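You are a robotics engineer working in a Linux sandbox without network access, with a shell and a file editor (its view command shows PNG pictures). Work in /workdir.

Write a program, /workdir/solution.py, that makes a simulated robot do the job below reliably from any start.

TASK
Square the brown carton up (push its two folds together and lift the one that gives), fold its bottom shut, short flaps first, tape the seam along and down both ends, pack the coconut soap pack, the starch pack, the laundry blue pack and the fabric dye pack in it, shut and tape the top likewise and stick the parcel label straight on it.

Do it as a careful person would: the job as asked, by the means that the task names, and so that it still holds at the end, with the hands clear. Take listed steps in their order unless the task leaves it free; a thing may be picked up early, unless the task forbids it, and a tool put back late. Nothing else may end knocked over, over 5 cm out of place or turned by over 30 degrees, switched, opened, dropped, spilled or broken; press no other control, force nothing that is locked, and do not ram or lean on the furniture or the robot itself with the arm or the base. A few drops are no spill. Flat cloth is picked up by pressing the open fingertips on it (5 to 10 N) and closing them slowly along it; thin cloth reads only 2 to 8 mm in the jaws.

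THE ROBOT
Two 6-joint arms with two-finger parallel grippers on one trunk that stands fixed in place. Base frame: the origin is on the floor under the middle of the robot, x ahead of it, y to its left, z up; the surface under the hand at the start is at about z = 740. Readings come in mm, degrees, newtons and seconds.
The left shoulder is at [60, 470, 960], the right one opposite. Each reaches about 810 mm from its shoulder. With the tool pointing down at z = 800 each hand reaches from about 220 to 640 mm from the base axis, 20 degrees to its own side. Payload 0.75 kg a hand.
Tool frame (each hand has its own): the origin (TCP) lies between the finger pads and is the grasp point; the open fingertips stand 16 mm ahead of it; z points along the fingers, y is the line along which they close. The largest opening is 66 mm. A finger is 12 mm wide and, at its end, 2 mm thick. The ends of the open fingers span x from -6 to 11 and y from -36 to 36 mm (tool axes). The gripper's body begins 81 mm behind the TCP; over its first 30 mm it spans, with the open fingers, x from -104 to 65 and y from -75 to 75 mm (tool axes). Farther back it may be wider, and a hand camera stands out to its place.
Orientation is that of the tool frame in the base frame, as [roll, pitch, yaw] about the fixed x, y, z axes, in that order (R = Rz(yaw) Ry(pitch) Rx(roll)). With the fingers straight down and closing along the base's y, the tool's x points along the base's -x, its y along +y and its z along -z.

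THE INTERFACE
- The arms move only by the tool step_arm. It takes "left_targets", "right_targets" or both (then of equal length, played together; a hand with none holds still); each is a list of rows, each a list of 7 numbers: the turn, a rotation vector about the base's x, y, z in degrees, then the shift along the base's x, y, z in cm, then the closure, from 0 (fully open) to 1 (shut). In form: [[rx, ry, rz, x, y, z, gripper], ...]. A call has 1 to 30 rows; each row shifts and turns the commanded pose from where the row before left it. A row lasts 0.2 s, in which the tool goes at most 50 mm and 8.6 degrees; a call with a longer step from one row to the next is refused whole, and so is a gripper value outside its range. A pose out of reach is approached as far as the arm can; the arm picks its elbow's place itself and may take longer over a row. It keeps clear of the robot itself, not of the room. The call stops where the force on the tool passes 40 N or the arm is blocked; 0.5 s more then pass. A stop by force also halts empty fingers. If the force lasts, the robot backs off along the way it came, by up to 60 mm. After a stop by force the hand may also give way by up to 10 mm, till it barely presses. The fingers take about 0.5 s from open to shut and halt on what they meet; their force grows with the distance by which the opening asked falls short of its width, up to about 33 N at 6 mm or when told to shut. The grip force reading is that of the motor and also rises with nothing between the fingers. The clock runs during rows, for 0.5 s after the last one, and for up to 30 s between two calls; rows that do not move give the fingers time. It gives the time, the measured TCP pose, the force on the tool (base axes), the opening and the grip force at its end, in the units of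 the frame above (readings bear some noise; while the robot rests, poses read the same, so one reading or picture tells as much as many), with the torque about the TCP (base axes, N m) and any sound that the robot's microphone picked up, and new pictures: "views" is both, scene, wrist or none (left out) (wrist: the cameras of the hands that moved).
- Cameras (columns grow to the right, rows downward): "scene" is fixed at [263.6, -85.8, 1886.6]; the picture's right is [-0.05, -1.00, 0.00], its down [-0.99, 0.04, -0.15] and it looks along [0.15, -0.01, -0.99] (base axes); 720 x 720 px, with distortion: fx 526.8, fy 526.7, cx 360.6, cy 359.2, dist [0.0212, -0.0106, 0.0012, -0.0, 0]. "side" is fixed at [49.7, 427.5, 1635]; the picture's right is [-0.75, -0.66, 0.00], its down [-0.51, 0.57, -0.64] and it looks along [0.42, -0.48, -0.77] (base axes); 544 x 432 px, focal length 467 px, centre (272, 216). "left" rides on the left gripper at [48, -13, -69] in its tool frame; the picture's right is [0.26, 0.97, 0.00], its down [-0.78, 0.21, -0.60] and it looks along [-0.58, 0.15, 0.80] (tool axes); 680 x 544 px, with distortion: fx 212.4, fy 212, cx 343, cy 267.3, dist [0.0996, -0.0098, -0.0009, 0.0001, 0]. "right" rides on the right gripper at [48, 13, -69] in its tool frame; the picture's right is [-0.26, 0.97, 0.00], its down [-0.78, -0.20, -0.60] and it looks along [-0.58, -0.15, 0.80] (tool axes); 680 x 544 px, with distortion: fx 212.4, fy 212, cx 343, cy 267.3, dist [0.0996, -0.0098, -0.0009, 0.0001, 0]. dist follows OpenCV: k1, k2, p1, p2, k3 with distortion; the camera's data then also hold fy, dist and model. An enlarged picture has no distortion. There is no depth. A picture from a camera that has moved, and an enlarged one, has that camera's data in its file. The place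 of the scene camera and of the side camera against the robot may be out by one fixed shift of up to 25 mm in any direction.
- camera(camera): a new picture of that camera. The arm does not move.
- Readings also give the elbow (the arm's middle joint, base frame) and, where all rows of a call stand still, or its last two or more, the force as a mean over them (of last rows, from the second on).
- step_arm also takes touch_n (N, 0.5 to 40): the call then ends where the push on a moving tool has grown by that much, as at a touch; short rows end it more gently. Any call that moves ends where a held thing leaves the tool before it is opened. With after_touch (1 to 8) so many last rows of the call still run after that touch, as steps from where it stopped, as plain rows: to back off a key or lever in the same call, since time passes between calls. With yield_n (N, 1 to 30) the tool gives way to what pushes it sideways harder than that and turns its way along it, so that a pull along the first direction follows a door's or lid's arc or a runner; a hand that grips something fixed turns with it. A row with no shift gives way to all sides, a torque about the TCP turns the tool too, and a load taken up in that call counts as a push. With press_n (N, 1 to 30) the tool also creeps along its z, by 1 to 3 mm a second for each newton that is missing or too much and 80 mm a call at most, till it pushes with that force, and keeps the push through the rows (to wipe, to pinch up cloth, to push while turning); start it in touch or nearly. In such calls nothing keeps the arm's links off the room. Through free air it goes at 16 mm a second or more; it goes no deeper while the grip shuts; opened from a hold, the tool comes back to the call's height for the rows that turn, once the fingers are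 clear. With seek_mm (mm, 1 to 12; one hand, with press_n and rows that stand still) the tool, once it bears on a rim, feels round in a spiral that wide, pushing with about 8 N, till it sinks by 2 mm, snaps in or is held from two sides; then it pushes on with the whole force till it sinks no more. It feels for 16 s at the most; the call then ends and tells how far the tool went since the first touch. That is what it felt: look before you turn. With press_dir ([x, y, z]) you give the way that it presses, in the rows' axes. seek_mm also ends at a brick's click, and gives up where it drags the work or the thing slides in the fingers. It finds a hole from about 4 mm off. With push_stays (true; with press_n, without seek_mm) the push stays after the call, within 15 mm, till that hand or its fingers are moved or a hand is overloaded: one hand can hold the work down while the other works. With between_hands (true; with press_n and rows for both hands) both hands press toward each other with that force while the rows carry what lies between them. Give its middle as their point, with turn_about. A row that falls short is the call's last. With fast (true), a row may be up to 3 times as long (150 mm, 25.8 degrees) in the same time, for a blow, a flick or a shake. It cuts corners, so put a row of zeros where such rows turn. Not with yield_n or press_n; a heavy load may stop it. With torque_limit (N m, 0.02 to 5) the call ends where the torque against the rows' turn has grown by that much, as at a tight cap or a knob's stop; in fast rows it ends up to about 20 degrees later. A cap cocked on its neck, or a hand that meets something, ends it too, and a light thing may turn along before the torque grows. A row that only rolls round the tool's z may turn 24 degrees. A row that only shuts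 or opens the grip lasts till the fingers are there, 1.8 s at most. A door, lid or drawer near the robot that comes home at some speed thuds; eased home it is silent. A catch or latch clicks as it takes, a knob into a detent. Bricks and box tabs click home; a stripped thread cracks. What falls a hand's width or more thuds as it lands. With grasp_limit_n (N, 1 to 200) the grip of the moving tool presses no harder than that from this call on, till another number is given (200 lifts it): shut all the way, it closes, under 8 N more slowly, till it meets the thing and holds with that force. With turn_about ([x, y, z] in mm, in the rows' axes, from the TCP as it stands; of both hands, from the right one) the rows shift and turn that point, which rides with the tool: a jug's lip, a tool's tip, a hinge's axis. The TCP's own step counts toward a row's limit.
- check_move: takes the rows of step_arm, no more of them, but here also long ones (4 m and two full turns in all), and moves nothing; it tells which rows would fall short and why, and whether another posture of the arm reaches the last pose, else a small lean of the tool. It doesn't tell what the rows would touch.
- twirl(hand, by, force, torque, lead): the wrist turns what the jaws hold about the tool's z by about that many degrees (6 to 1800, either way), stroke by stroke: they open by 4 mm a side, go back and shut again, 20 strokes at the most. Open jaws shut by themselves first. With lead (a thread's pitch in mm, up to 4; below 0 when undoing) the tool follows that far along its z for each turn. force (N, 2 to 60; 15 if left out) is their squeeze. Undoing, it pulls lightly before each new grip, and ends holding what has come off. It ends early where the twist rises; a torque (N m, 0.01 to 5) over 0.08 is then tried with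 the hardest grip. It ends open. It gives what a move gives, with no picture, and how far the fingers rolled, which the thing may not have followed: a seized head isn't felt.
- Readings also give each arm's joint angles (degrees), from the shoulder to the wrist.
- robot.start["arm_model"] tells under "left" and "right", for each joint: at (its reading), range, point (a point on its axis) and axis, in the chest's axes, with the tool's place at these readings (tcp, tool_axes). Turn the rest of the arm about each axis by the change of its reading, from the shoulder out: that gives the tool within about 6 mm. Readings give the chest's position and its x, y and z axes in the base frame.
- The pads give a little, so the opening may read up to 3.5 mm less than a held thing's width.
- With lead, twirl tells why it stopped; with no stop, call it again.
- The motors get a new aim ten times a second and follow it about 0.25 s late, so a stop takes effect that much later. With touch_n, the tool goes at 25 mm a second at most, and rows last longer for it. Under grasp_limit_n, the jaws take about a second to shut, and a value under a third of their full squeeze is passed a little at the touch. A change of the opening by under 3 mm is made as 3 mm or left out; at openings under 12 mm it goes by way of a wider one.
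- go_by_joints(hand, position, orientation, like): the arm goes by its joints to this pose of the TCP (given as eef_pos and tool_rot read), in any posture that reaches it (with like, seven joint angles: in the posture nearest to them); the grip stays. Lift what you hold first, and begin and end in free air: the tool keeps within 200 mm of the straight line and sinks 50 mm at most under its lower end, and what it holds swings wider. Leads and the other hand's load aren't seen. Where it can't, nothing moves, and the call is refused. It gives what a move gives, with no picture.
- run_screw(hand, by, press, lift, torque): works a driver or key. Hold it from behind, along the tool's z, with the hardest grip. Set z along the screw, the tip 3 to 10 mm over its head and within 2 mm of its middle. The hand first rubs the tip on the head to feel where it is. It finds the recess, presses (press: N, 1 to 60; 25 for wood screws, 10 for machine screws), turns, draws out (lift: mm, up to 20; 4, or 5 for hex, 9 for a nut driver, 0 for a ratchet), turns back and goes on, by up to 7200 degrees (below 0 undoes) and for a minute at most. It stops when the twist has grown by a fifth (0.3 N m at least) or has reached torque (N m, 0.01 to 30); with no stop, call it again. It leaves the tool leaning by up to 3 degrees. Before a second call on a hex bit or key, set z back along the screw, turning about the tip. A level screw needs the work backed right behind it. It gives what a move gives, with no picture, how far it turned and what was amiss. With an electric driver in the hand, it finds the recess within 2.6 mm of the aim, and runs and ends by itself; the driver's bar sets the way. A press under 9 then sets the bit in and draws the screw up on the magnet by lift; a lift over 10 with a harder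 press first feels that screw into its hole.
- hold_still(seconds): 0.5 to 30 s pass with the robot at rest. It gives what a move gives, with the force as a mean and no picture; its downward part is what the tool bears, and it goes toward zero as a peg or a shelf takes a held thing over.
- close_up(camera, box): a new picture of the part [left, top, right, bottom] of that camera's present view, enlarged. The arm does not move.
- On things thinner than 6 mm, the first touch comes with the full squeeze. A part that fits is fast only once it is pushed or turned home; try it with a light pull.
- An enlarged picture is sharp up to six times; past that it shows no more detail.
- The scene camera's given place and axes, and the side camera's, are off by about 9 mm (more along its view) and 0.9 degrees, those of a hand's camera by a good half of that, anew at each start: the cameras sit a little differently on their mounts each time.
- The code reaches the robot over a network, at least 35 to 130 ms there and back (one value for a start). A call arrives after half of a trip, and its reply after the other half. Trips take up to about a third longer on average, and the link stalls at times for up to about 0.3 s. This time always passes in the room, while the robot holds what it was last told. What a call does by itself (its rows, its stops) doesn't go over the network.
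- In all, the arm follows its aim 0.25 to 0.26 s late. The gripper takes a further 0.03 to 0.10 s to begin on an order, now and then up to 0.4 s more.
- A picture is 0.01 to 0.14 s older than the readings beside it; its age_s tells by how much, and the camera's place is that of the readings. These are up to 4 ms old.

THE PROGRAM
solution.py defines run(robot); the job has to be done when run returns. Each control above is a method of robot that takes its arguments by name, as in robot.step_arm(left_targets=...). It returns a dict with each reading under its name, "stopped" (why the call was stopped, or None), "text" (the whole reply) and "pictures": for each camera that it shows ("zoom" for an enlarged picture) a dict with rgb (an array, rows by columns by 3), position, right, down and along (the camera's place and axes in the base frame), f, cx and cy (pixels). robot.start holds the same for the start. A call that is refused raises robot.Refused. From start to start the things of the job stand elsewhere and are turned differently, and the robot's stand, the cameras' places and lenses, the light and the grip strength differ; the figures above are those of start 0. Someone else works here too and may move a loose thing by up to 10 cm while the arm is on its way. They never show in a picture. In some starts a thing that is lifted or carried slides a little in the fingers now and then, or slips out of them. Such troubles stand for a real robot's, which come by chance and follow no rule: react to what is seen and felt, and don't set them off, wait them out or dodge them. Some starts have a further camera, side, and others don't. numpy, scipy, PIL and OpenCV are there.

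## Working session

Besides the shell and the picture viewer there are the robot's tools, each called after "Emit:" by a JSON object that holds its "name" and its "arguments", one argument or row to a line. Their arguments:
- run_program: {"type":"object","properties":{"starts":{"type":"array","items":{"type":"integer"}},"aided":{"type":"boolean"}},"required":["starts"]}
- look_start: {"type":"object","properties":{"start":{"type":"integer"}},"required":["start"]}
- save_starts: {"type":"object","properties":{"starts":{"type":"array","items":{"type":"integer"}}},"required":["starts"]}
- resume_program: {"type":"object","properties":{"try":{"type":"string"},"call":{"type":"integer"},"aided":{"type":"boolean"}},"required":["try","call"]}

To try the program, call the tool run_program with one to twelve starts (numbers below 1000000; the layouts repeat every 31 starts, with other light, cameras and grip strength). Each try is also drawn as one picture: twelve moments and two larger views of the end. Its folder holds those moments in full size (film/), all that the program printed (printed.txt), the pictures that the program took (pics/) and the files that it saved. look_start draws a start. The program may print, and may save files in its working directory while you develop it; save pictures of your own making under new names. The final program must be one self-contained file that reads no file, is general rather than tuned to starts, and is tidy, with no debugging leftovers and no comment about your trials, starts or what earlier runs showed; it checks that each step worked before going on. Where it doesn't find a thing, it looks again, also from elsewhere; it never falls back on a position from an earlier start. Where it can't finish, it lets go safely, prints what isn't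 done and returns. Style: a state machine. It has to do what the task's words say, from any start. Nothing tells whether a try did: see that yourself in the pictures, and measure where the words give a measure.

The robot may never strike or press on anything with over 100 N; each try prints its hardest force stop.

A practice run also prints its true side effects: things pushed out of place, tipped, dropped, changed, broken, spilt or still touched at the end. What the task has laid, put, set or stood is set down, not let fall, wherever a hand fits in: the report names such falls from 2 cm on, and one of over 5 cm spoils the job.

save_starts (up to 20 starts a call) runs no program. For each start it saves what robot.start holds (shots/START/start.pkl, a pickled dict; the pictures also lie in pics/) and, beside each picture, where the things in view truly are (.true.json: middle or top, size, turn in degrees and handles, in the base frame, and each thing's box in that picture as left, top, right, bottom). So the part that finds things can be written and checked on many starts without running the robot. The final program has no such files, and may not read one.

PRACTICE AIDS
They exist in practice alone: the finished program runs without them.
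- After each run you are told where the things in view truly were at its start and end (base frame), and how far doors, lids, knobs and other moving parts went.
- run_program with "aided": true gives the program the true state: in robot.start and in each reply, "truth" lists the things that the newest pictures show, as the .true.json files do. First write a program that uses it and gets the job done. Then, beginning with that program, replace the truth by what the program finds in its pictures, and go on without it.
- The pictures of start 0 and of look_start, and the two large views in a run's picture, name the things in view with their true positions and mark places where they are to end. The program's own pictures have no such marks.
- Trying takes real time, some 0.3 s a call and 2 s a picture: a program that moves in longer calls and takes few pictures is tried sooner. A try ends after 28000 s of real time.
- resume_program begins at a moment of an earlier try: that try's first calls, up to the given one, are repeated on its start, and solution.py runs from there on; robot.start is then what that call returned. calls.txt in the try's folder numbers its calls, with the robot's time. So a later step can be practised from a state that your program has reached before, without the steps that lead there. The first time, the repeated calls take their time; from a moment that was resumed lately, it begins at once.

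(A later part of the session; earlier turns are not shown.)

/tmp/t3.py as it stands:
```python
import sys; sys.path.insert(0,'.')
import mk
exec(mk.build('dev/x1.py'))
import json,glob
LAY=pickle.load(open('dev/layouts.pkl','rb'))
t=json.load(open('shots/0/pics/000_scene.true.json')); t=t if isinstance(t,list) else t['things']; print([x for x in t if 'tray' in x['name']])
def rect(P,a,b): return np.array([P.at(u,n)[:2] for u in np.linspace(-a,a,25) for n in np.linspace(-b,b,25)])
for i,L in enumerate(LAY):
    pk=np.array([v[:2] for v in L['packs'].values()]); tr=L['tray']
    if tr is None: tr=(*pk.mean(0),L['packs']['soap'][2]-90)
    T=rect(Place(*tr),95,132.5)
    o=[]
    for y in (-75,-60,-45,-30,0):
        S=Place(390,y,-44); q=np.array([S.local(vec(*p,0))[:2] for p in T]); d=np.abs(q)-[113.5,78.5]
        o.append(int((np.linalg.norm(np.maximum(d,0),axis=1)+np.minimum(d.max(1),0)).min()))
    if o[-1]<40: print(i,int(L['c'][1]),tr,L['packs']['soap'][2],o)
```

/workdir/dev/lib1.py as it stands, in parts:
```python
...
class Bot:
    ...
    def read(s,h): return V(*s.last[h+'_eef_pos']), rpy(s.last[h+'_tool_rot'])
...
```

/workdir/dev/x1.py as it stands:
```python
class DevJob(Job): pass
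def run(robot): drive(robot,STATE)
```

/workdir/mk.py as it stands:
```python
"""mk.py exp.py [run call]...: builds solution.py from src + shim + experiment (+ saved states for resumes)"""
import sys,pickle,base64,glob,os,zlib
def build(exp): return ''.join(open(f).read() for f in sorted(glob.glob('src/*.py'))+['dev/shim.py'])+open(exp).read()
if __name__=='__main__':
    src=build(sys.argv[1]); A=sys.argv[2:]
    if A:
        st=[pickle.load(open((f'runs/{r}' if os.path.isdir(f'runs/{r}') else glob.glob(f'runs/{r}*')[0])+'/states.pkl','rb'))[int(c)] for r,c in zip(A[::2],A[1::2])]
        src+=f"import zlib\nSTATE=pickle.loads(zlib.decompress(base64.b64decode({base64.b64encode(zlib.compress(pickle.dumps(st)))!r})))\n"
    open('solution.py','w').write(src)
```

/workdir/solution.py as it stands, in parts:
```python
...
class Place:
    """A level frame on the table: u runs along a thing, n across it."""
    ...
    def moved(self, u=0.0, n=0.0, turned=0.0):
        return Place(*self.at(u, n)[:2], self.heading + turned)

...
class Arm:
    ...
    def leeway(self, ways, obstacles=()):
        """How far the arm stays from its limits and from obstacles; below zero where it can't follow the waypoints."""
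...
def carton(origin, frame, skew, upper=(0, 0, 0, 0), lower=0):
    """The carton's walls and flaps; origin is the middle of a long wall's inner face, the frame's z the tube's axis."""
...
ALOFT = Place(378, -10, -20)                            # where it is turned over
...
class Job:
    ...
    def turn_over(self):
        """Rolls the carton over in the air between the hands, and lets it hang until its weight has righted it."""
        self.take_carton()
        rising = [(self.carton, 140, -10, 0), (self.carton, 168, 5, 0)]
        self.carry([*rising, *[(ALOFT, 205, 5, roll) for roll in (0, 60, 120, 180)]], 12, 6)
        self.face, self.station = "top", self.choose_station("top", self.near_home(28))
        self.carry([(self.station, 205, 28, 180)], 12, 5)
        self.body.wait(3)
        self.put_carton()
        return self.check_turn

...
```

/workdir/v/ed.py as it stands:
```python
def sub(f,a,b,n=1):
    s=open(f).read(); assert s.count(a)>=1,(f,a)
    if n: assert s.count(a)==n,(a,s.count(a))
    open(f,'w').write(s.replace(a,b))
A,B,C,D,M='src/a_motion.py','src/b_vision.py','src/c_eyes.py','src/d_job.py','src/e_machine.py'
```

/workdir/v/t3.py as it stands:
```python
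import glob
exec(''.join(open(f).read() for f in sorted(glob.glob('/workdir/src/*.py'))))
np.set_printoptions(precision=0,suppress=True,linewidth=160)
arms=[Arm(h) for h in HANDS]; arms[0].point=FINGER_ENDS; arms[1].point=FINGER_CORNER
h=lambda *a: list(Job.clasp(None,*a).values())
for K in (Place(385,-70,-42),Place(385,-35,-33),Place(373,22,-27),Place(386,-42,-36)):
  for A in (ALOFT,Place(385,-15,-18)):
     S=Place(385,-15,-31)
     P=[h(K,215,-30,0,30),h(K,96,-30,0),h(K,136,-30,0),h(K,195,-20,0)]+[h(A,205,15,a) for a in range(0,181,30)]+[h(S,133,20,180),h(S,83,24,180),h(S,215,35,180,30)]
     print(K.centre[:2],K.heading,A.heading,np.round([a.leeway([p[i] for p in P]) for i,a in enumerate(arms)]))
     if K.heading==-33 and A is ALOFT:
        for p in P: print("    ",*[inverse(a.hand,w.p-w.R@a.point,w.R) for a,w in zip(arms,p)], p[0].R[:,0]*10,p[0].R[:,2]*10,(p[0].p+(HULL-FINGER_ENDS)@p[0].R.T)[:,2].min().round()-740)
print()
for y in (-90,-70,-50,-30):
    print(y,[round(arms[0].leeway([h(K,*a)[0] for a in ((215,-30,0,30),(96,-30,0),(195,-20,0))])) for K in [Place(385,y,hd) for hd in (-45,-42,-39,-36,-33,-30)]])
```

```bash
cd /workdir && python3 - <<'EOF'
exec(open('v/ed.py').read())
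sub(D,'''        rising = [(self.carton, 140, -10, 0), (self.carton, 168, 5, 0)]''','''        rising = [(self.carton.moved(turned=5), 140, -10, 0), (self.carton.moved(turned=10), 168, 5, 0)]''')
exec(open('/workdir/v/t3.py').read().split('for K in')[0])
for K in (Place(385,-70,-34),Place(385,-35,-33),Place(373,22,-27),Place(386,-42,-36),Place(373,-42,-22)):
     S=Place(385,-15,-31);A=ALOFT
     P=[h(K,215,-30,0,30),h(K,96,-30,0),h(K.moved(turned=5),140,-10,0),h(K.moved(turned=10),168,5,0)]+[h(A,205,5,a) for a in range(0,181,60)]+[h(S,205,28,180),h(S,83,28,180),h(S,215,35,180,30)]
     print(K.centre[:2],K.heading,np.round([a.leeway([p[i] for p in P]) for i,a in enumerate(arms)]),end=' | ')
EOF
python3 mk.py dev/x1.py && timeout 300 python3 dev/fake.py 15 | tail -2; cp -r src src_079; cat src/*.py > solution.py; python3 -c "import ast;ast.parse(open('solution.py').read())"
```

```text
[385. -70.] -34 [ 7. 28.] | [385. -35.] -33 [12. 32.] | [373.  22.] -27 [14. 32.] | [386. -42.] -36 [ 8. 30.] | [373. -42.] -22 [14. 32.] | UNDONE []
cpu 26.279588222503662
```

Emit:
{"name": "run_program", "arguments": {
  "starts": [105,106,107,108,109,110,111,112,113,114,115,116]
}}

```text
start 105: the program ran to its end; ended at 969 s after 508 calls; force stops 1, the hardest at 40 N; side effects: none; picture: runs/079_start105/film.png
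truly, at the start (base frame, mm): brown carton middle [427.0, -72.0, 742.0], turned -73.0 degrees; coconut soap pack middle [553.0, 184.0, 762.0], turned 144.0 degrees; brown carton inside top [384.0, -85.0, 818.0], turned -73.0 degrees; starch pack middle [604.0, 255.0, 761.0], turned 144.0 degrees; laundry blue pack middle [449.0, 259.0, 759.0], turned 144.0 degrees; fabric dye pack middle [500.0, 330.0, 758.0], turned 144.0 degrees; parcel label middle [459.0, -578.0, 815.0], turned -97.0 degrees; brown carton back bottom flap middle [385.0, -241.0, 751.0], turned to 0.0 degrees (shut 90.0, open 0.0); brown carton back wall middle [470.0, -216.0, 751.0], turned to 178.0 degrees (shut 90.0, open 0.0); brown carton front bottom flap middle [342.0, -98.0, 742.0], turned to 0.0 degrees (shut 90.0, open 0.0); brown carton left bottom flap middle [336.0, -63.0, 748.0], turned to 0.0 degrees (shut 90.0, open 0.0); brown carton left wall middle [417.0, -39.0, 748.0], turned to 2.0 degrees (shut 90.0, open 0.0); brown carton back top flap middle [555.0, -190.0, 751.0], turned to 0.0 degrees (shut 90.0, open 0.0); brown carton front top flap middle [512.0, -47.0, 742.0], turned to 0.0 degrees (shut 90.0, open 0.0); brown carton left top flap middle [498.0, -14.0, 748.0], turned to 0.0 degrees (shut 90.0, open 0.0); blue tape gun middle [432.0, -405.0, 769.0], turned 4.0 degrees
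truly, at the end (base frame, mm): brown carton middle [335.0, -81.0, 792.0], turned 155.0 degrees; coconut soap pack middle [404.0, -72.0, 765.0], turned 160.0 degrees; brown carton inside top [367.0, -12.0, 748.0], turned 155.0 degrees; starch pack middle [430.0, -4.0, 764.0], turned 158.0 degrees; laundry blue pack middle [309.0, -19.0, 762.0], turned 156.0 degrees; fabric dye pack middle [339.0, 40.0, 761.0], turned 156.0 degrees; parcel label middle [377.0, 11.0, 845.0], turned -112.0 degrees; blue tape gun middle [448.0, -409.0, 769.0], turned -2.0 degrees; label feeder middle [485.0, -581.0, 777.0], turned -97.0 degrees; brown carton front top flap middle [351.0, -47.0, 843.0], turned to 90.3 degrees (shut 90.0, open 0.0); brown carton back top flap middle [384.0, 23.0, 843.0], turned to 90.3 degrees (shut 90.0, open 0.0); brown carton right top flap middle [300.0, 19.0, 839.0], turned to 90.0 degrees (shut 90.0, open 0.0); brown carton left top flap middle [435.0, -42.0, 839.0], turned to 90.0 degrees (shut 90.0, open 0.0); brown carton back wall middle [400.0, 58.0, 792.0], turned to 89.5 degrees (shut 90.0, open 0.0); goods tray middle [526.0, 257.0, 745.0], turned 54.0 degrees; brown carton left wall middle [469.0, -59.0, 792.0], turned to 90.5 degrees (shut 90.0, open 0.0)
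truly, parts that move: brown carton back bottom flap turns from 90 (shut) to 0 (open) degrees: 0 at the start, -7.3 to 90.8 on the way, 90 at the end; brown carton back wall turns from 90 (shut) to 0 (open) degrees: 178 at the start, 45 to 178 on the way, 89.5 at the end; brown carton front bottom flap turns from 90 (shut) to 0 (open) degrees: 0 at the start, -1.5 to 90.6 on the way, 90 at the end; brown carton left bottom flap turns from 90 (shut) to 0 (open) degrees: 0 at the start, 0 to 164 on the way, 89.7 at the end; brown carton left wall turns from 90 (shut) to 0 (open) degrees: 2 at the start, 2 to 135 on the way, 90.5 at the end; brown carton back top flap turns from 90 (shut) to 0 (open) degrees: 0 at the start, -73.6 to 90.7 on the way, 90.3 at the end; brown carton front top flap turns from 90 (shut) to 0 (open) degrees: 0 at the start, -65.5 to 90.7 on the way, 90.3 at the end; brown carton left top flap turns from 90 (shut) to 0 (open) degrees: 0 at the start, 0 to 136.7 on the way, 90 at the end
fetch_pack: stopped in row 9 (left hand): the held thing left the tool; the commanded pose is now the measured one.
lay_gun_down: stopped in row 13 (right hand): the force on the tool passed its limit at 40 N (the readings are from after the stop); the commanded pose is now the measured one.
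The parcel is packed, taped and labelled.

start 106: the program ran to its end; ended at 938 s after 484 calls; force stops 1, the hardest at 42 N; side effects: none; picture: runs/079_start106/film.png
truly, at the start (base frame, mm): brown carton middle [423.0, 9.0, 742.0], turned -109.0 degrees; coconut soap pack middle [547.0, 224.0, 762.0], turned -179.0 degrees; brown carton inside top [381.0, 24.0, 818.0], turned -109.0 degrees; starch pack middle [546.0, 312.0, 761.0], turned -179.0 degrees; laundry blue pack middle [419.0, 221.0, 759.0], turned -179.0 degrees; fabric dye pack middle [418.0, 309.0, 758.0], turned -179.0 degrees; parcel label middle [391.0, -489.0, 815.0], turned -90.0 degrees; brown carton back bottom flap middle [290.0, -103.0, 751.0], turned to 0.0 degrees (shut 90.0, open 0.0); brown carton back wall middle [373.0, -132.0, 751.0], turned to 178.0 degrees (shut 90.0, open 0.0); brown carton front bottom flap middle [339.0, 39.0, 742.0], turned to 0.0 degrees (shut 90.0, open 0.0); brown carton back top flap middle [457.0, -162.0, 751.0], turned to 0.0 degrees (shut 90.0, open 0.0); brown carton left bottom flap middle [354.0, 70.0, 748.0], turned to 0.0 degrees (shut 90.0, open 0.0); brown carton left wall middle [434.0, 42.0, 748.0], turned to 2.0 degrees (shut 90.0, open 0.0); brown carton front top flap middle [507.0, -20.0, 742.0], turned to 0.0 degrees (shut 90.0, open 0.0); brown carton left top flap middle [515.0, 14.0, 748.0], turned to 0.0 degrees (shut 90.0, open 0.0); goods tray middle [483.0, 266.0, 745.0], turned 91.0 degrees
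truly, at the end (base frame, mm): brown carton middle [324.0, -95.0, 792.0], turned 156.0 degrees; coconut soap pack middle [392.0, -80.0, 765.0], turned 158.0 degrees; brown carton inside top [356.0, -25.0, 748.0], turned 156.0 degrees; starch pack middle [416.0, -17.0, 764.0], turned 157.0 degrees; laundry blue pack middle [303.0, -35.0, 762.0], turned 158.0 degrees; fabric dye pack middle [329.0, 25.0, 761.0], turned 157.0 degrees; parcel label middle [370.0, 3.0, 845.0], turned -115.0 degrees; label feeder middle [417.0, -489.0, 777.0], turned -90.0 degrees; blue tape gun middle [490.0, -337.0, 769.0], turned -1.0 degrees; brown carton front top flap middle [340.0, -60.0, 843.0], turned to 90.3 degrees (shut 90.0, open 0.0); brown carton left top flap middle [424.0, -55.0, 839.0], turned to 90.0 degrees (shut 90.0, open 0.0); goods tray middle [483.0, 266.0, 745.0], turned 91.0 degrees; brown carton back top flap middle [373.0, 9.0, 843.0], turned to 90.3 degrees (shut 90.0, open 0.0); brown carton right top flap middle [289.0, 4.0, 839.0], turned to 90.0 degrees (shut 90.0, open 0.0); brown carton back wall middle [389.0, 44.0, 792.0], turned to 89.4 degrees (shut 90.0, open 0.0); brown carton left wall middle [459.0, -71.0, 792.0], turned to 90.6 degrees (shut 90.0, open 0.0)
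truly, parts that move: brown carton back bottom flap turns from 90 (shut) to 0 (open) degrees: 0 at the start, -7.5 to 90.8 on the way, 90 at the end; brown carton back wall turns from 90 (shut) to 0 (open) degrees: 178 at the start, 45 to 178 on the way, 89.4 at the end; brown carton front bottom flap turns from 90 (shut) to 0 (open) degrees: 0 at the start, -1.5 to 90.6 on the way, 90 at the end; brown carton back top flap turns from 90 (shut) to 0 (open) degrees: 0 at the start, -73.4 to 90.5 on the way, 90.3 at the end; brown carton left bottom flap turns from 90 (shut) to 0 (open) degrees: 0 at the start, 0 to 163.8 on the way, 89.7 at the end; brown carton left wall turns from 90 (shut) to 0 (open) degrees: 2 at the start, 2 to 135 on the way, 90.6 at the end; brown carton front top flap turns from 90 (shut) to 0 (open) degrees: 0 at the start, -66.6 to 90.5 on the way, 90.3 at the end; brown carton left top flap turns from 90 (shut) to 0 (open) degrees: 0 at the start, 0 to 136.7 on the way, 90 at the end
lay_gun_down: stopped in row 13 (right hand): the force on the tool passed its limit at 42 N (the readings are from after the stop); the commanded pose is now the measured one.
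The parcel is packed, taped and labelled.

start 107: the program ran to its end; ended at 1001 s after 519 calls; force stops 0; side effects: none; picture: runs/079_start107/film.png
truly, at the start (base frame, mm): brown carton middle [446.0, 140.0, 742.0], turned -90.0 degrees; coconut soap pack middle [585.0, 378.0, 762.0], turned 131.0 degrees; brown carton inside top [401.0, 140.0, 818.0], turned -90.0 degrees; starch pack middle [651.0, 436.0, 761.0], turned 131.0 degrees; laundry blue pack middle [501.0, 474.0, 759.0], turned 131.0 degrees; fabric dye pack middle [567.0, 532.0, 758.0], turned 131.0 degrees; parcel label middle [420.0, -372.0, 815.0], turned -90.0 degrees; brown carton back bottom flap middle [357.0, -10.0, 751.0], turned to 0.0 degrees (shut 90.0, open 0.0); goods tray middle [576.0, 455.0, 745.0], turned 41.0 degrees; brown carton back wall middle [446.0, -10.0, 751.0], turned to 178.0 degrees (shut 90.0, open 0.0); brown carton front bottom flap middle [357.0, 140.0, 742.0], turned to 0.0 degrees (shut 90.0, open 0.0); brown carton left bottom flap middle [361.0, 175.0, 748.0], turned to 0.0 degrees (shut 90.0, open 0.0); brown carton left wall middle [446.0, 175.0, 748.0], turned to 2.0 degrees (shut 90.0, open 0.0); blue tape gun middle [451.0, -215.0, 769.0], turned 0.0 degrees; brown carton back top flap middle [535.0, -10.0, 751.0], turned to 0.0 degrees (shut 90.0, open 0.0); orange t-shirt middle [404.0, 784.0, 776.0], its own corners (two of the hem, then the upper outer ends) [[325.0, 780.0, 745.0], [397.0, 788.0, 745.0], [453.0, 686.0, 745.0], [349.0, 861.0, 745.0]], the middle of its top edge [488.0, 761.0, 749.0], 20% lying open
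truly, at the end (base frame, mm): brown carton middle [352.0, -92.0, 792.0], turned 152.0 degrees; coconut soap pack middle [418.0, -83.0, 765.0], turned 156.0 degrees; brown carton inside top [388.0, -24.0, 748.0], turned 152.0 degrees; starch pack middle [449.0, -18.0, 764.0], turned 152.0 degrees; laundry blue pack middle [333.0, -28.0, 762.0], turned 152.0 degrees; fabric dye pack middle [364.0, 31.0, 761.0], turned 151.0 degrees; parcel label middle [404.0, 0.0, 845.0], turned 62.0 degrees; label feeder middle [445.0, -374.0, 777.0], turned -89.0 degrees; blue tape gun middle [457.0, -223.0, 769.0], turned 0.0 degrees; brown carton front top flap middle [370.0, -59.0, 843.0], turned to 90.3 degrees (shut 90.0, open 0.0); brown carton back top flap middle [407.0, 9.0, 843.0], turned to 90.3 degrees (shut 90.0, open 0.0); brown carton left top flap middle [454.0, -59.0, 839.0], turned to 90.4 degrees (shut 90.0, open 0.0); brown carton right top flap middle [323.0, 9.0, 839.0], turned to 90.6 degrees (shut 90.0, open 0.0); brown carton back wall middle [425.0, 43.0, 792.0], turned to 89.6 degrees (shut 90.0, open 0.0); brown carton left wall middle [488.0, -77.0, 792.0], turned to 90.4 degrees (shut 90.0, open 0.0); brown carton right wall middle [290.0, 28.0, 792.0], turned to 90.4 degrees (shut 90.0, open 0.0)
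truly, parts that move: brown carton back bottom flap turns from 90 (shut) to 0 (open) degrees: 0 at the start, -7.4 to 90.9 on the way, 90 at the end; brown carton back wall turns from 90 (shut) to 0 (open) degrees: 178 at the start, 45 to 178 on the way, 89.6 at the end; brown carton front bottom flap turns from 90 (shut) to 0 (open) degrees: 0 at the start, -2 to 90.9 on the way, 90 at the end; brown carton left bottom flap turns from 90 (shut) to 0 (open) degrees: 0 at the start, 0 to 168 on the way, 89.7 at the end; brown carton left wall turns from 90 (shut) to 0 (open) degrees: 2 at the start, 2 to 135 on the way, 90.4 at the end; brown carton back top flap turns from 90 (shut) to 0 (open) degrees: 0 at the start, -74 to 90.6 on the way, 90.3 at the end; brown carton left top flap turns from 90 (shut) to 0 (open) degrees: 0 at the start, 0 to 136.8 on the way, 90.4 at the end; brown carton front top flap turns from 90 (shut) to 0 (open) degrees: 0 at the start, -66.4 to 90.6 on the way, 90.3 at the end
fetch_pack: stopped in row 6 (left hand): the held thing left the tool; the commanded pose is now the measured one.
The parcel is packed, taped and labelled.

start 108: the program ran to its end; ended at 969 s after 474 calls; force stops 0; side effects: none; picture: runs/079_start108/film.png
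truly, at the start (base frame, mm): brown carton middle [446.0, -10.0, 742.0], turned -90.0 degrees; coconut soap pack middle [427.0, 347.0, 762.0], turned -34.0 degrees; brown carton inside top [401.0, -10.0, 818.0], turned -90.0 degrees; starch pack middle [377.0, 274.0, 761.0], turned -34.0 degrees; laundry blue pack middle [533.0, 274.0, 759.0], turned -34.0 degrees; fabric dye pack middle [483.0, 201.0, 758.0], turned -34.0 degrees; parcel label middle [420.0, -522.0, 815.0], turned -90.0 degrees; brown carton back bottom flap middle [357.0, -160.0, 751.0], turned to 0.0 degrees (shut 90.0, open 0.0); brown carton front bottom flap middle [357.0, -10.0, 742.0], turned to 0.0 degrees (shut 90.0, open 0.0); brown carton left bottom flap middle [361.0, 25.0, 748.0], turned to 0.0 degrees (shut 90.0, open 0.0); brown carton right bottom flap middle [361.0, -195.0, 744.0], turned to -0.0 degrees (shut 90.0, open 0.0); brown carton back wall middle [446.0, -160.0, 751.0], turned to 178.0 degrees (shut 90.0, open 0.0); brown carton left wall middle [446.0, 25.0, 748.0], turned to 2.0 degrees (shut 90.0, open 0.0); goods tray middle [455.0, 274.0, 745.0], turned -124.0 degrees; brown carton back top flap middle [535.0, -160.0, 751.0], turned to 0.0 degrees (shut 90.0, open 0.0); brown carton left top flap middle [531.0, 25.0, 748.0], turned to 0.0 degrees (shut 90.0, open 0.0)
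truly, at the end (base frame, mm): brown carton middle [336.0, -79.0, 792.0], turned 154.0 degrees; coconut soap pack middle [403.0, -65.0, 765.0], turned -21.0 degrees; brown carton inside top [370.0, -10.0, 748.0], turned 154.0 degrees; starch pack middle [429.0, -1.0, 764.0], turned -25.0 degrees; laundry blue pack middle [312.0, -14.0, 762.0], turned -27.0 degrees; fabric dye pack middle [340.0, 46.0, 761.0], turned -25.0 degrees; parcel label middle [378.0, 19.0, 845.0], turned -116.0 degrees; blue tape gun middle [458.0, -367.0, 769.0], turned -1.0 degrees; label feeder middle [446.0, -522.0, 777.0], turned -90.0 degrees; goods tray middle [455.0, 274.0, 745.0], turned -125.0 degrees; brown carton back top flap middle [388.0, 24.0, 843.0], turned to 90.3 degrees (shut 90.0, open 0.0); brown carton front top flap middle [353.0, -45.0, 843.0], turned to 90.3 degrees (shut 90.0, open 0.0); brown carton right top flap middle [304.0, 22.0, 839.0], turned to 90.0 degrees (shut 90.0, open 0.0); brown carton back wall middle [405.0, 59.0, 792.0], turned to 89.6 degrees (shut 90.0, open 0.0); brown carton left top flap middle [437.0, -42.0, 839.0], turned to 90.0 degrees (shut 90.0, open 0.0); brown carton right wall middle [270.0, 39.0, 792.0], turned to 90.4 degrees (shut 90.0, open 0.0)
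truly, parts that move: brown carton back bottom flap turns from 90 (shut) to 0 (open) degrees: 0 at the start, -7.1 to 90.6 on the way, 90 at the end; brown carton front bottom flap turns from 90 (shut) to 0 (open) degrees: 0 at the start, -1.5 to 90.8 on the way, 90 at the end; brown carton left bottom flap turns from 90 (shut) to 0 (open) degrees: 0 at the start, 0 to 154.6 on the way, 89.7 at the end; brown carton right bottom flap turns from 90 (shut) to 0 (open) degrees: -0 at the start, -0 to 157.7 on the way, 89.7 at the end; brown carton back wall turns from 90 (shut) to 0 (open) degrees: 178 at the start, 45 to 178 on the way, 89.6 at the end; brown carton left wall turns from 90 (shut) to 0 (open) degrees: 2 at the start, 2 to 135 on the way, 90.4 at the end; brown carton back top flap turns from 90 (shut) to 0 (open) degrees: 0 at the start, -74.7 to 90.6 on the way, 90.3 at the end; brown carton left top flap turns from 90 (shut) to 0 (open) degrees: 0 at the start, 0 to 136.8 on the way, 90 at the end
The parcel is packed, taped and labelled.

start 109: the program ran to its end; ended at 969 s after 494 calls; force stops 1, the hardest at 40 N; side effects: none; picture: runs/079_start109/film.png
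truly, at the start (base frame, mm): brown carton middle [407.0, -42.0, 742.0], turned -92.0 degrees; coconut soap pack middle [549.0, 207.0, 762.0], turned 127.0 degrees; brown carton inside top [362.0, -40.0, 818.0], turned -92.0 degrees; starch pack middle [619.0, 260.0, 761.0], turned 127.0 degrees; laundry blue pack middle [472.0, 309.0, 759.0], turned 127.0 degrees; fabric dye pack middle [542.0, 362.0, 758.0], turned 127.0 degrees; parcel label middle [371.0, -566.0, 815.0], turned -100.0 degrees; brown carton back wall middle [401.0, -191.0, 751.0], turned to 178.0 degrees (shut 90.0, open 0.0); brown carton back bottom flap middle [313.0, -188.0, 751.0], turned to 0.0 degrees (shut 90.0, open 0.0); brown carton back top flap middle [490.0, -195.0, 751.0], turned to 0.0 degrees (shut 90.0, open 0.0); brown carton front bottom flap middle [318.0, -38.0, 742.0], turned to 0.0 degrees (shut 90.0, open 0.0); brown carton left wall middle [408.0, -6.0, 748.0], turned to 2.0 degrees (shut 90.0, open 0.0); brown carton left bottom flap middle [323.0, -3.0, 748.0], turned to 0.0 degrees (shut 90.0, open 0.0); brown carton front top flap middle [495.0, -45.0, 742.0], turned to 0.0 degrees (shut 90.0, open 0.0); brown carton left top flap middle [493.0, -9.0, 748.0], turned to 0.0 degrees (shut 90.0, open 0.0); blue tape gun middle [439.0, -410.0, 769.0], turned 0.0 degrees
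truly, at the end (base frame, mm): brown carton middle [347.0, -93.0, 792.0], turned 152.0 degrees; coconut soap pack middle [412.0, -82.0, 765.0], turned 153.0 degrees; brown carton inside top [383.0, -26.0, 748.0], turned 152.0 degrees; starch pack middle [447.0, -22.0, 764.0], turned 155.0 degrees; laundry blue pack middle [327.0, -29.0, 762.0], turned 152.0 degrees; fabric dye pack middle [359.0, 29.0, 761.0], turned 151.0 degrees; parcel label middle [406.0, -1.0, 845.0], turned 62.0 degrees; blue tape gun middle [448.0, -412.0, 769.0], turned -13.0 degrees; label feeder middle [396.0, -571.0, 777.0], turned -100.0 degrees; brown carton front top flap middle [365.0, -60.0, 843.0], turned to 90.3 degrees (shut 90.0, open 0.0); brown carton left top flap middle [449.0, -61.0, 839.0], turned to 90.0 degrees (shut 90.0, open 0.0); brown carton back top flap middle [403.0, 8.0, 843.0], turned to 90.3 degrees (shut 90.0, open 0.0); brown carton right top flap middle [319.0, 9.0, 839.0], turned to 90.1 degrees (shut 90.0, open 0.0); brown carton left wall middle [482.0, -79.0, 792.0], turned to 90.4 degrees (shut 90.0, open 0.0); brown carton back wall middle [421.0, 41.0, 792.0], turned to 89.6 degrees (shut 90.0, open 0.0); goods tray middle [546.0, 285.0, 745.0], turned 37.0 degrees
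truly, parts that move: brown carton back wall turns from 90 (shut) to 0 (open) degrees: 178 at the start, 45 to 178 on the way, 89.6 at the end; brown carton back bottom flap turns from 90 (shut) to 0 (open) degrees: 0 at the start, -8 to 90.8 on the way, 90 at the end; brown carton back top flap turns from 90 (shut) to 0 (open) degrees: 0 at the start, -74.9 to 90.6 on the way, 90.3 at the end; brown carton front bottom flap turns from 90 (shut) to 0 (open) degrees: 0 at the start, -1.5 to 90.9 on the way, 90 at the end; brown carton left wall turns from 90 (shut) to 0 (open) degrees: 2 at the start, 2 to 135 on the way, 90.4 at the end; brown carton left bottom flap turns from 90 (shut) to 0 (open) degrees: 0 at the start, 0 to 164.5 on the way, 89.7 at the end; brown carton front top flap turns from 90 (shut) to 0 (open) degrees: 0 at the start, -66.6 to 90.5 on the way, 90.3 at the end; brown carton left top flap turns from 90 (shut) to 0 (open) degrees: 0 at the start, 0 to 136.7 on the way, 90 at the end
fetch_pack: the laundry blue pack is not in the fingers.
The parcel is packed, taped and labelled.

start 110: the program ran to its end; ended at 964 s after 495 calls; force stops 0; side effects: none; picture: runs/079_start110/film.png
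truly, at the start (base frame, mm): brown carton middle [414.0, -11.0, 742.0], turned -83.0 degrees; coconut soap pack middle [464.0, 207.0, 762.0], turned 127.0 degrees; brown carton inside top [370.0, -16.0, 818.0], turned -83.0 degrees; starch pack middle [534.0, 259.0, 761.0], turned 127.0 degrees; laundry blue pack middle [387.0, 309.0, 759.0], turned 127.0 degrees; fabric dye pack middle [458.0, 362.0, 758.0], turned 127.0 degrees; parcel label middle [448.0, -511.0, 815.0], turned -88.0 degrees; brown carton back bottom flap middle [343.0, -170.0, 751.0], turned to 0.0 degrees (shut 90.0, open 0.0); brown carton back wall middle [431.0, -160.0, 751.0], turned to 178.0 degrees (shut 90.0, open 0.0); brown carton front bottom flap middle [326.0, -21.0, 742.0], turned to 0.0 degrees (shut 90.0, open 0.0); brown carton left bottom flap middle [326.0, 14.0, 748.0], turned to 0.0 degrees (shut 90.0, open 0.0); brown carton left wall middle [410.0, 24.0, 748.0], turned to 2.0 degrees (shut 90.0, open 0.0); brown carton back top flap middle [520.0, -149.0, 751.0], turned to 0.0 degrees (shut 90.0, open 0.0); brown carton front top flap middle [502.0, 0.0, 742.0], turned to 0.0 degrees (shut 90.0, open 0.0); brown carton left top flap middle [494.0, 34.0, 748.0], turned to 0.0 degrees (shut 90.0, open 0.0); goods tray middle [461.0, 284.0, 745.0], turned 37.0 degrees
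truly, at the end (base frame, mm): brown carton middle [336.0, -78.0, 792.0], turned 153.0 degrees; coconut soap pack middle [397.0, -66.0, 765.0], turned 157.0 degrees; brown carton inside top [371.0, -10.0, 748.0], turned 153.0 degrees; starch pack middle [429.0, -5.0, 764.0], turned 155.0 degrees; laundry blue pack middle [313.0, -15.0, 762.0], turned 153.0 degrees; fabric dye pack middle [342.0, 45.0, 761.0], turned 154.0 degrees; parcel label middle [381.0, 19.0, 845.0], turned -117.0 degrees; blue tape gun middle [435.0, -353.0, 769.0], turned -7.0 degrees; label feeder middle [474.0, -510.0, 777.0], turned -88.0 degrees; brown carton front top flap middle [353.0, -44.0, 843.0], turned to 90.3 degrees (shut 90.0, open 0.0); brown carton back top flap middle [389.0, 24.0, 843.0], turned to 90.3 degrees (shut 90.0, open 0.0); goods tray middle [461.0, 284.0, 745.0], turned 37.0 degrees; brown carton right top flap middle [305.0, 23.0, 839.0], turned to 90.0 degrees (shut 90.0, open 0.0); brown carton left top flap middle [437.0, -43.0, 839.0], turned to 90.0 degrees (shut 90.0, open 0.0); brown carton back wall middle [407.0, 58.0, 792.0], turned to 89.6 degrees (shut 90.0, open 0.0); brown carton left wall middle [471.0, -61.0, 792.0], turned to 90.4 degrees (shut 90.0, open 0.0)
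truly, parts that move: brown carton back bottom flap turns from 90 (shut) to 0 (open) degrees: 0 at the start, -7.4 to 90.7 on the way, 90 at the end; brown carton back wall turns from 90 (shut) to 0 (open) degrees: 178 at the start, 45 to 178 on the way, 89.6 at the end; brown carton front bottom flap turns from 90 (shut) to 0 (open) degrees: 0 at the start, -1.5 to 90.9 on the way, 90 at the end; brown carton left bottom flap turns from 90 (shut) to 0 (open) degrees: 0 at the start, 0 to 162.4 on the way, 89.7 at the end; brown carton left wall turns from 90 (shut) to 0 (open) degrees: 2 at the start, 2 to 135 on the way, 90.4 at the end; brown carton back top flap turns from 90 (shut) to 0 (open) degrees: 0 at the start, -76.3 to 90.5 on the way, 90.3 at the end; brown carton front top flap turns from 90 (shut) to 0 (open) degrees: 0 at the start, -62.6 to 90.5 on the way, 90.3 at the end; brown carton left top flap turns from 90 (shut) to 0 (open) degrees: 0 at the start, 0 to 136.7 on the way, 90 at the end
lay_gun_down: a pose was out of reach.
The parcel is packed, taped and labelled.

start 111: the program ran to its end; ended at 976 s after 493 calls; force stops 0; side effects: none; picture: runs/079_start111/film.png
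truly, at the start (base frame, mm): brown carton middle [467.0, 72.0, 742.0], turned -87.0 degrees; coconut soap pack middle [669.0, 437.0, 762.0], turned -105.0 degrees; brown carton inside top [422.0, 70.0, 818.0], turned -87.0 degrees; starch pack middle [584.0, 459.0, 761.0], turned -105.0 degrees; laundry blue pack middle [637.0, 313.0, 759.0], turned -105.0 degrees; fabric dye pack middle [552.0, 335.0, 758.0], turned -105.0 degrees; parcel label middle [532.0, -427.0, 815.0], turned -95.0 degrees; goods tray middle [610.0, 386.0, 745.0], turned 165.0 degrees; brown carton back bottom flap middle [385.0, -82.0, 751.0], turned to 0.0 degrees (shut 90.0, open 0.0); brown carton left bottom flap middle [380.0, 103.0, 748.0], turned to 0.0 degrees (shut 90.0, open 0.0); brown carton left wall middle [465.0, 107.0, 748.0], turned to 2.0 degrees (shut 90.0, open 0.0); brown carton front bottom flap middle [378.0, 68.0, 742.0], turned to 0.0 degrees (shut 90.0, open 0.0); brown carton back wall middle [474.0, -78.0, 751.0], turned to 178.0 degrees (shut 90.0, open 0.0); brown carton left top flap middle [550.0, 111.0, 748.0], turned to 0.0 degrees (shut 90.0, open 0.0); brown carton front top flap middle [555.0, 76.0, 742.0], turned to 0.0 degrees (shut 90.0, open 0.0); blue tape gun middle [473.0, -254.0, 769.0], turned 1.0 degrees
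truly, at the end (base frame, mm): brown carton middle [342.0, -93.0, 792.0], turned 155.0 degrees; coconut soap pack middle [408.0, -77.0, 765.0], turned 159.0 degrees; brown carton inside top [375.0, -24.0, 748.0], turned 155.0 degrees; starch pack middle [437.0, -14.0, 764.0], turned 157.0 degrees; laundry blue pack middle [317.0, -35.0, 762.0], turned -25.0 degrees; fabric dye pack middle [346.0, 30.0, 761.0], turned 156.0 degrees; parcel label middle [386.0, 6.0, 845.0], turned -112.0 degrees; label feeder middle [558.0, -429.0, 777.0], turned -95.0 degrees; blue tape gun middle [475.0, -253.0, 769.0], turned 1.0 degrees; brown carton front top flap middle [359.0, -58.0, 843.0], turned to 90.3 degrees (shut 90.0, open 0.0); brown carton back top flap middle [393.0, 11.0, 843.0], turned to 90.3 degrees (shut 90.0, open 0.0); brown carton left top flap middle [443.0, -55.0, 839.0], turned to 90.0 degrees (shut 90.0, open 0.0); brown carton right top flap middle [309.0, 7.0, 839.0], turned to 90.1 degrees (shut 90.0, open 0.0); brown carton back wall middle [409.0, 45.0, 792.0], turned to 89.5 degrees (shut 90.0, open 0.0); brown carton left wall middle [477.0, -72.0, 792.0], turned to 90.5 degrees (shut 90.0, open 0.0); brown carton right wall middle [275.0, 24.0, 792.0], turned to 90.5 degrees (shut 90.0, open 0.0)
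truly, parts that move: brown carton back bottom flap turns from 90 (shut) to 0 (open) degrees: 0 at the start, -6.8 to 90.7 on the way, 90 at the end; brown carton left bottom flap turns from 90 (shut) to 0 (open) degrees: 0 at the start, 0 to 163.7 on the way, 89.7 at the end; brown carton left wall turns from 90 (shut) to 0 (open) degrees: 2 at the start, 2 to 135 on the way, 90.5 at the end; brown carton front bottom flap turns from 90 (shut) to 0 (open) degrees: 0 at the start, -1.5 to 90.7 on the way, 90 at the end; brown carton back wall turns from 90 (shut) to 0 (open) degrees: 178 at the start, 45 to 178 on the way, 89.5 at the end; brown carton left top flap turns from 90 (shut) to 0 (open) degrees: 0 at the start, 0 to 136.8 on the way, 90 at the end; brown carton front top flap turns from 90 (shut) to 0 (open) degrees: 0 at the start, -65.8 to 90.6 on the way, 90.3 at the end; brown carton back top flap turns from 90 (shut) to 0 (open) degrees: 0 at the start, -77.8 to 90.6 on the way, 90.3 at the end
The parcel is packed, taped and labelled.

start 112: the program ran to its end; ended at 951 s after 492 calls; force stops 0; side effects: none; picture: runs/079_start112/film.png
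truly, at the start (base frame, mm): brown carton middle [427.0, -65.0, 742.0], turned -98.0 degrees; coconut soap pack middle [559.0, 328.0, 762.0], turned -69.0 degrees; brown carton inside top [382.0, -59.0, 818.0], turned -98.0 degrees; starch pack middle [477.0, 296.0, 761.0], turned -69.0 degrees; laundry blue pack middle [605.0, 208.0, 759.0], turned -69.0 degrees; fabric dye pack middle [523.0, 176.0, 758.0], turned -69.0 degrees; parcel label middle [484.0, -558.0, 815.0], turned -89.0 degrees; brown carton back bottom flap middle [317.0, -200.0, 751.0], turned to 0.0 degrees (shut 90.0, open 0.0); brown carton left bottom flap middle [348.0, -18.0, 748.0], turned to 0.0 degrees (shut 90.0, open 0.0); brown carton back wall middle [405.0, -213.0, 751.0], turned to 178.0 degrees (shut 90.0, open 0.0); brown carton left wall middle [432.0, -30.0, 748.0], turned to 2.0 degrees (shut 90.0, open 0.0); brown carton front bottom flap middle [339.0, -52.0, 742.0], turned to 0.0 degrees (shut 90.0, open 0.0); brown carton back top flap middle [493.0, -226.0, 751.0], turned to 0.0 degrees (shut 90.0, open 0.0); brown carton left top flap middle [516.0, -43.0, 748.0], turned to 0.0 degrees (shut 90.0, open 0.0); goods tray middle [541.0, 252.0, 745.0], turned -159.0 degrees; brown carton front top flap middle [514.0, -78.0, 742.0], turned to 0.0 degrees (shut 90.0, open 0.0)
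truly, at the end (base frame, mm): brown carton middle [340.0, -84.0, 792.0], turned 153.0 degrees; coconut soap pack middle [407.0, -76.0, 765.0], turned -22.0 degrees; brown carton inside top [374.0, -15.0, 748.0], turned 153.0 degrees; starch pack middle [436.0, -8.0, 764.0], turned -24.0 degrees; laundry blue pack middle [317.0, -22.0, 762.0], turned -24.0 degrees; fabric dye pack middle [347.0, 36.0, 761.0], turned -27.0 degrees; parcel label middle [387.0, 10.0, 845.0], turned -116.0 degrees; blue tape gun middle [434.0, -406.0, 769.0], turned -10.0 degrees; label feeder middle [510.0, -558.0, 777.0], turned -89.0 degrees; brown carton front top flap middle [357.0, -50.0, 843.0], turned to 90.2 degrees (shut 90.0, open 0.0); brown carton back top flap middle [392.0, 19.0, 843.0], turned to 90.3 degrees (shut 90.0, open 0.0); brown carton right top flap middle [308.0, 17.0, 839.0], turned to 90.0 degrees (shut 90.0, open 0.0); brown carton left top flap middle [440.0, -48.0, 839.0], turned to 90.0 degrees (shut 90.0, open 0.0); brown carton back wall middle [409.0, 53.0, 792.0], turned to 89.6 degrees (shut 90.0, open 0.0); goods tray middle [541.0, 252.0, 745.0], turned -159.0 degrees; brown carton left wall middle [475.0, -65.0, 792.0], turned to 90.4 degrees (shut 90.0, open 0.0)
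truly, parts that move: brown carton back bottom flap turns from 90 (shut) to 0 (open) degrees: 0 at the start, -7.5 to 90.8 on the way, 90 at the end; brown carton left bottom flap turns from 90 (shut) to 0 (open) degrees: 0 at the start, 0 to 163.8 on the way, 89.7 at the end; brown carton back wall turns from 90 (shut) to 0 (open) degrees: 178 at the start, 45 to 178 on the way, 89.6 at the end; brown carton left wall turns from 90 (shut) to 0 (open) degrees: 2 at the start, 2 to 135 on the way, 90.4 at the end; brown carton front bottom flap turns from 90 (shut) to 0 (open) degrees: 0 at the start, -1.5 to 90.8 on the way, 90 at the end; brown carton back top flap turns from 90 (shut) to 0 (open) degrees: 0 at the start, -77.5 to 90.7 on the way, 90.3 at the end; brown carton left top flap turns from 90 (shut) to 0 (open) degrees: 0 at the start, 0 to 136.7 on the way, 90 at the end; brown carton front top flap turns from 90 (shut) to 0 (open) degrees: 0 at the start, -65.8 to 90.6 on the way, 90.2 at the end
fetch_pack: the laundry blue pack is not in the fingers.
The parcel is packed, taped and labelled.

start 113: the program ran to its end; ended at 1005 s after 496 calls; force stops 0; side effects: none; picture: runs/079_start113/film.png
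truly, at the start (base frame, mm): brown carton middle [425.0, 113.0, 742.0], turned -79.0 degrees; coconut soap pack middle [602.0, 461.0, 762.0], turned -113.0 degrees; brown carton inside top [381.0, 104.0, 818.0], turned -79.0 degrees; starch pack middle [521.0, 495.0, 761.0], turned -113.0 degrees; laundry blue pack middle [553.0, 343.0, 759.0], turned -113.0 degrees; fabric dye pack middle [472.0, 377.0, 758.0], turned -113.0 degrees; parcel label middle [427.0, -404.0, 815.0], turned -76.0 degrees; brown carton back bottom flap middle [366.0, -51.0, 751.0], turned to 0.0 degrees (shut 90.0, open 0.0); brown carton front bottom flap middle [338.0, 96.0, 742.0], turned to 0.0 degrees (shut 90.0, open 0.0); brown carton back wall middle [453.0, -35.0, 751.0], turned to 178.0 degrees (shut 90.0, open 0.0); brown carton left bottom flap middle [335.0, 131.0, 748.0], turned to 0.0 degrees (shut 90.0, open 0.0); brown carton left wall middle [419.0, 147.0, 748.0], turned to 2.0 degrees (shut 90.0, open 0.0); goods tray middle [537.0, 419.0, 745.0], turned 157.0 degrees; blue tape gun middle [446.0, -202.0, 769.0], turned -6.0 degrees; brown carton left top flap middle [502.0, 163.0, 748.0], turned to 0.0 degrees (shut 90.0, open 0.0); brown carton back top flap middle [541.0, -18.0, 751.0], turned to 0.0 degrees (shut 90.0, open 0.0)
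truly, at the end (base frame, mm): brown carton middle [324.0, -92.0, 792.0], turned 153.0 degrees; coconut soap pack middle [394.0, -81.0, 765.0], turned 153.0 degrees; brown carton inside top [358.0, -23.0, 748.0], turned 153.0 degrees; starch pack middle [422.0, -17.0, 764.0], turned 155.0 degrees; laundry blue pack middle [305.0, -34.0, 762.0], turned 153.0 degrees; fabric dye pack middle [332.0, 27.0, 761.0], turned 153.0 degrees; parcel label middle [372.0, 3.0, 845.0], turned -116.0 degrees; label feeder middle [452.0, -398.0, 777.0], turned -76.0 degrees; blue tape gun middle [448.0, -230.0, 769.0], turned -6.0 degrees; brown carton front top flap middle [341.0, -58.0, 843.0], turned to 90.3 degrees (shut 90.0, open 0.0); brown carton left top flap middle [425.0, -56.0, 839.0], turned to 90.0 degrees (shut 90.0, open 0.0); brown carton back top flap middle [377.0, 11.0, 843.0], turned to 90.3 degrees (shut 90.0, open 0.0); brown carton right top flap middle [293.0, 9.0, 839.0], turned to 90.2 degrees (shut 90.0, open 0.0); brown carton back wall middle [394.0, 45.0, 792.0], turned to 89.6 degrees (shut 90.0, open 0.0); brown carton left wall middle [459.0, -73.0, 792.0], turned to 90.4 degrees (shut 90.0, open 0.0); goods tray middle [537.0, 419.0, 745.0], turned 157.0 degrees
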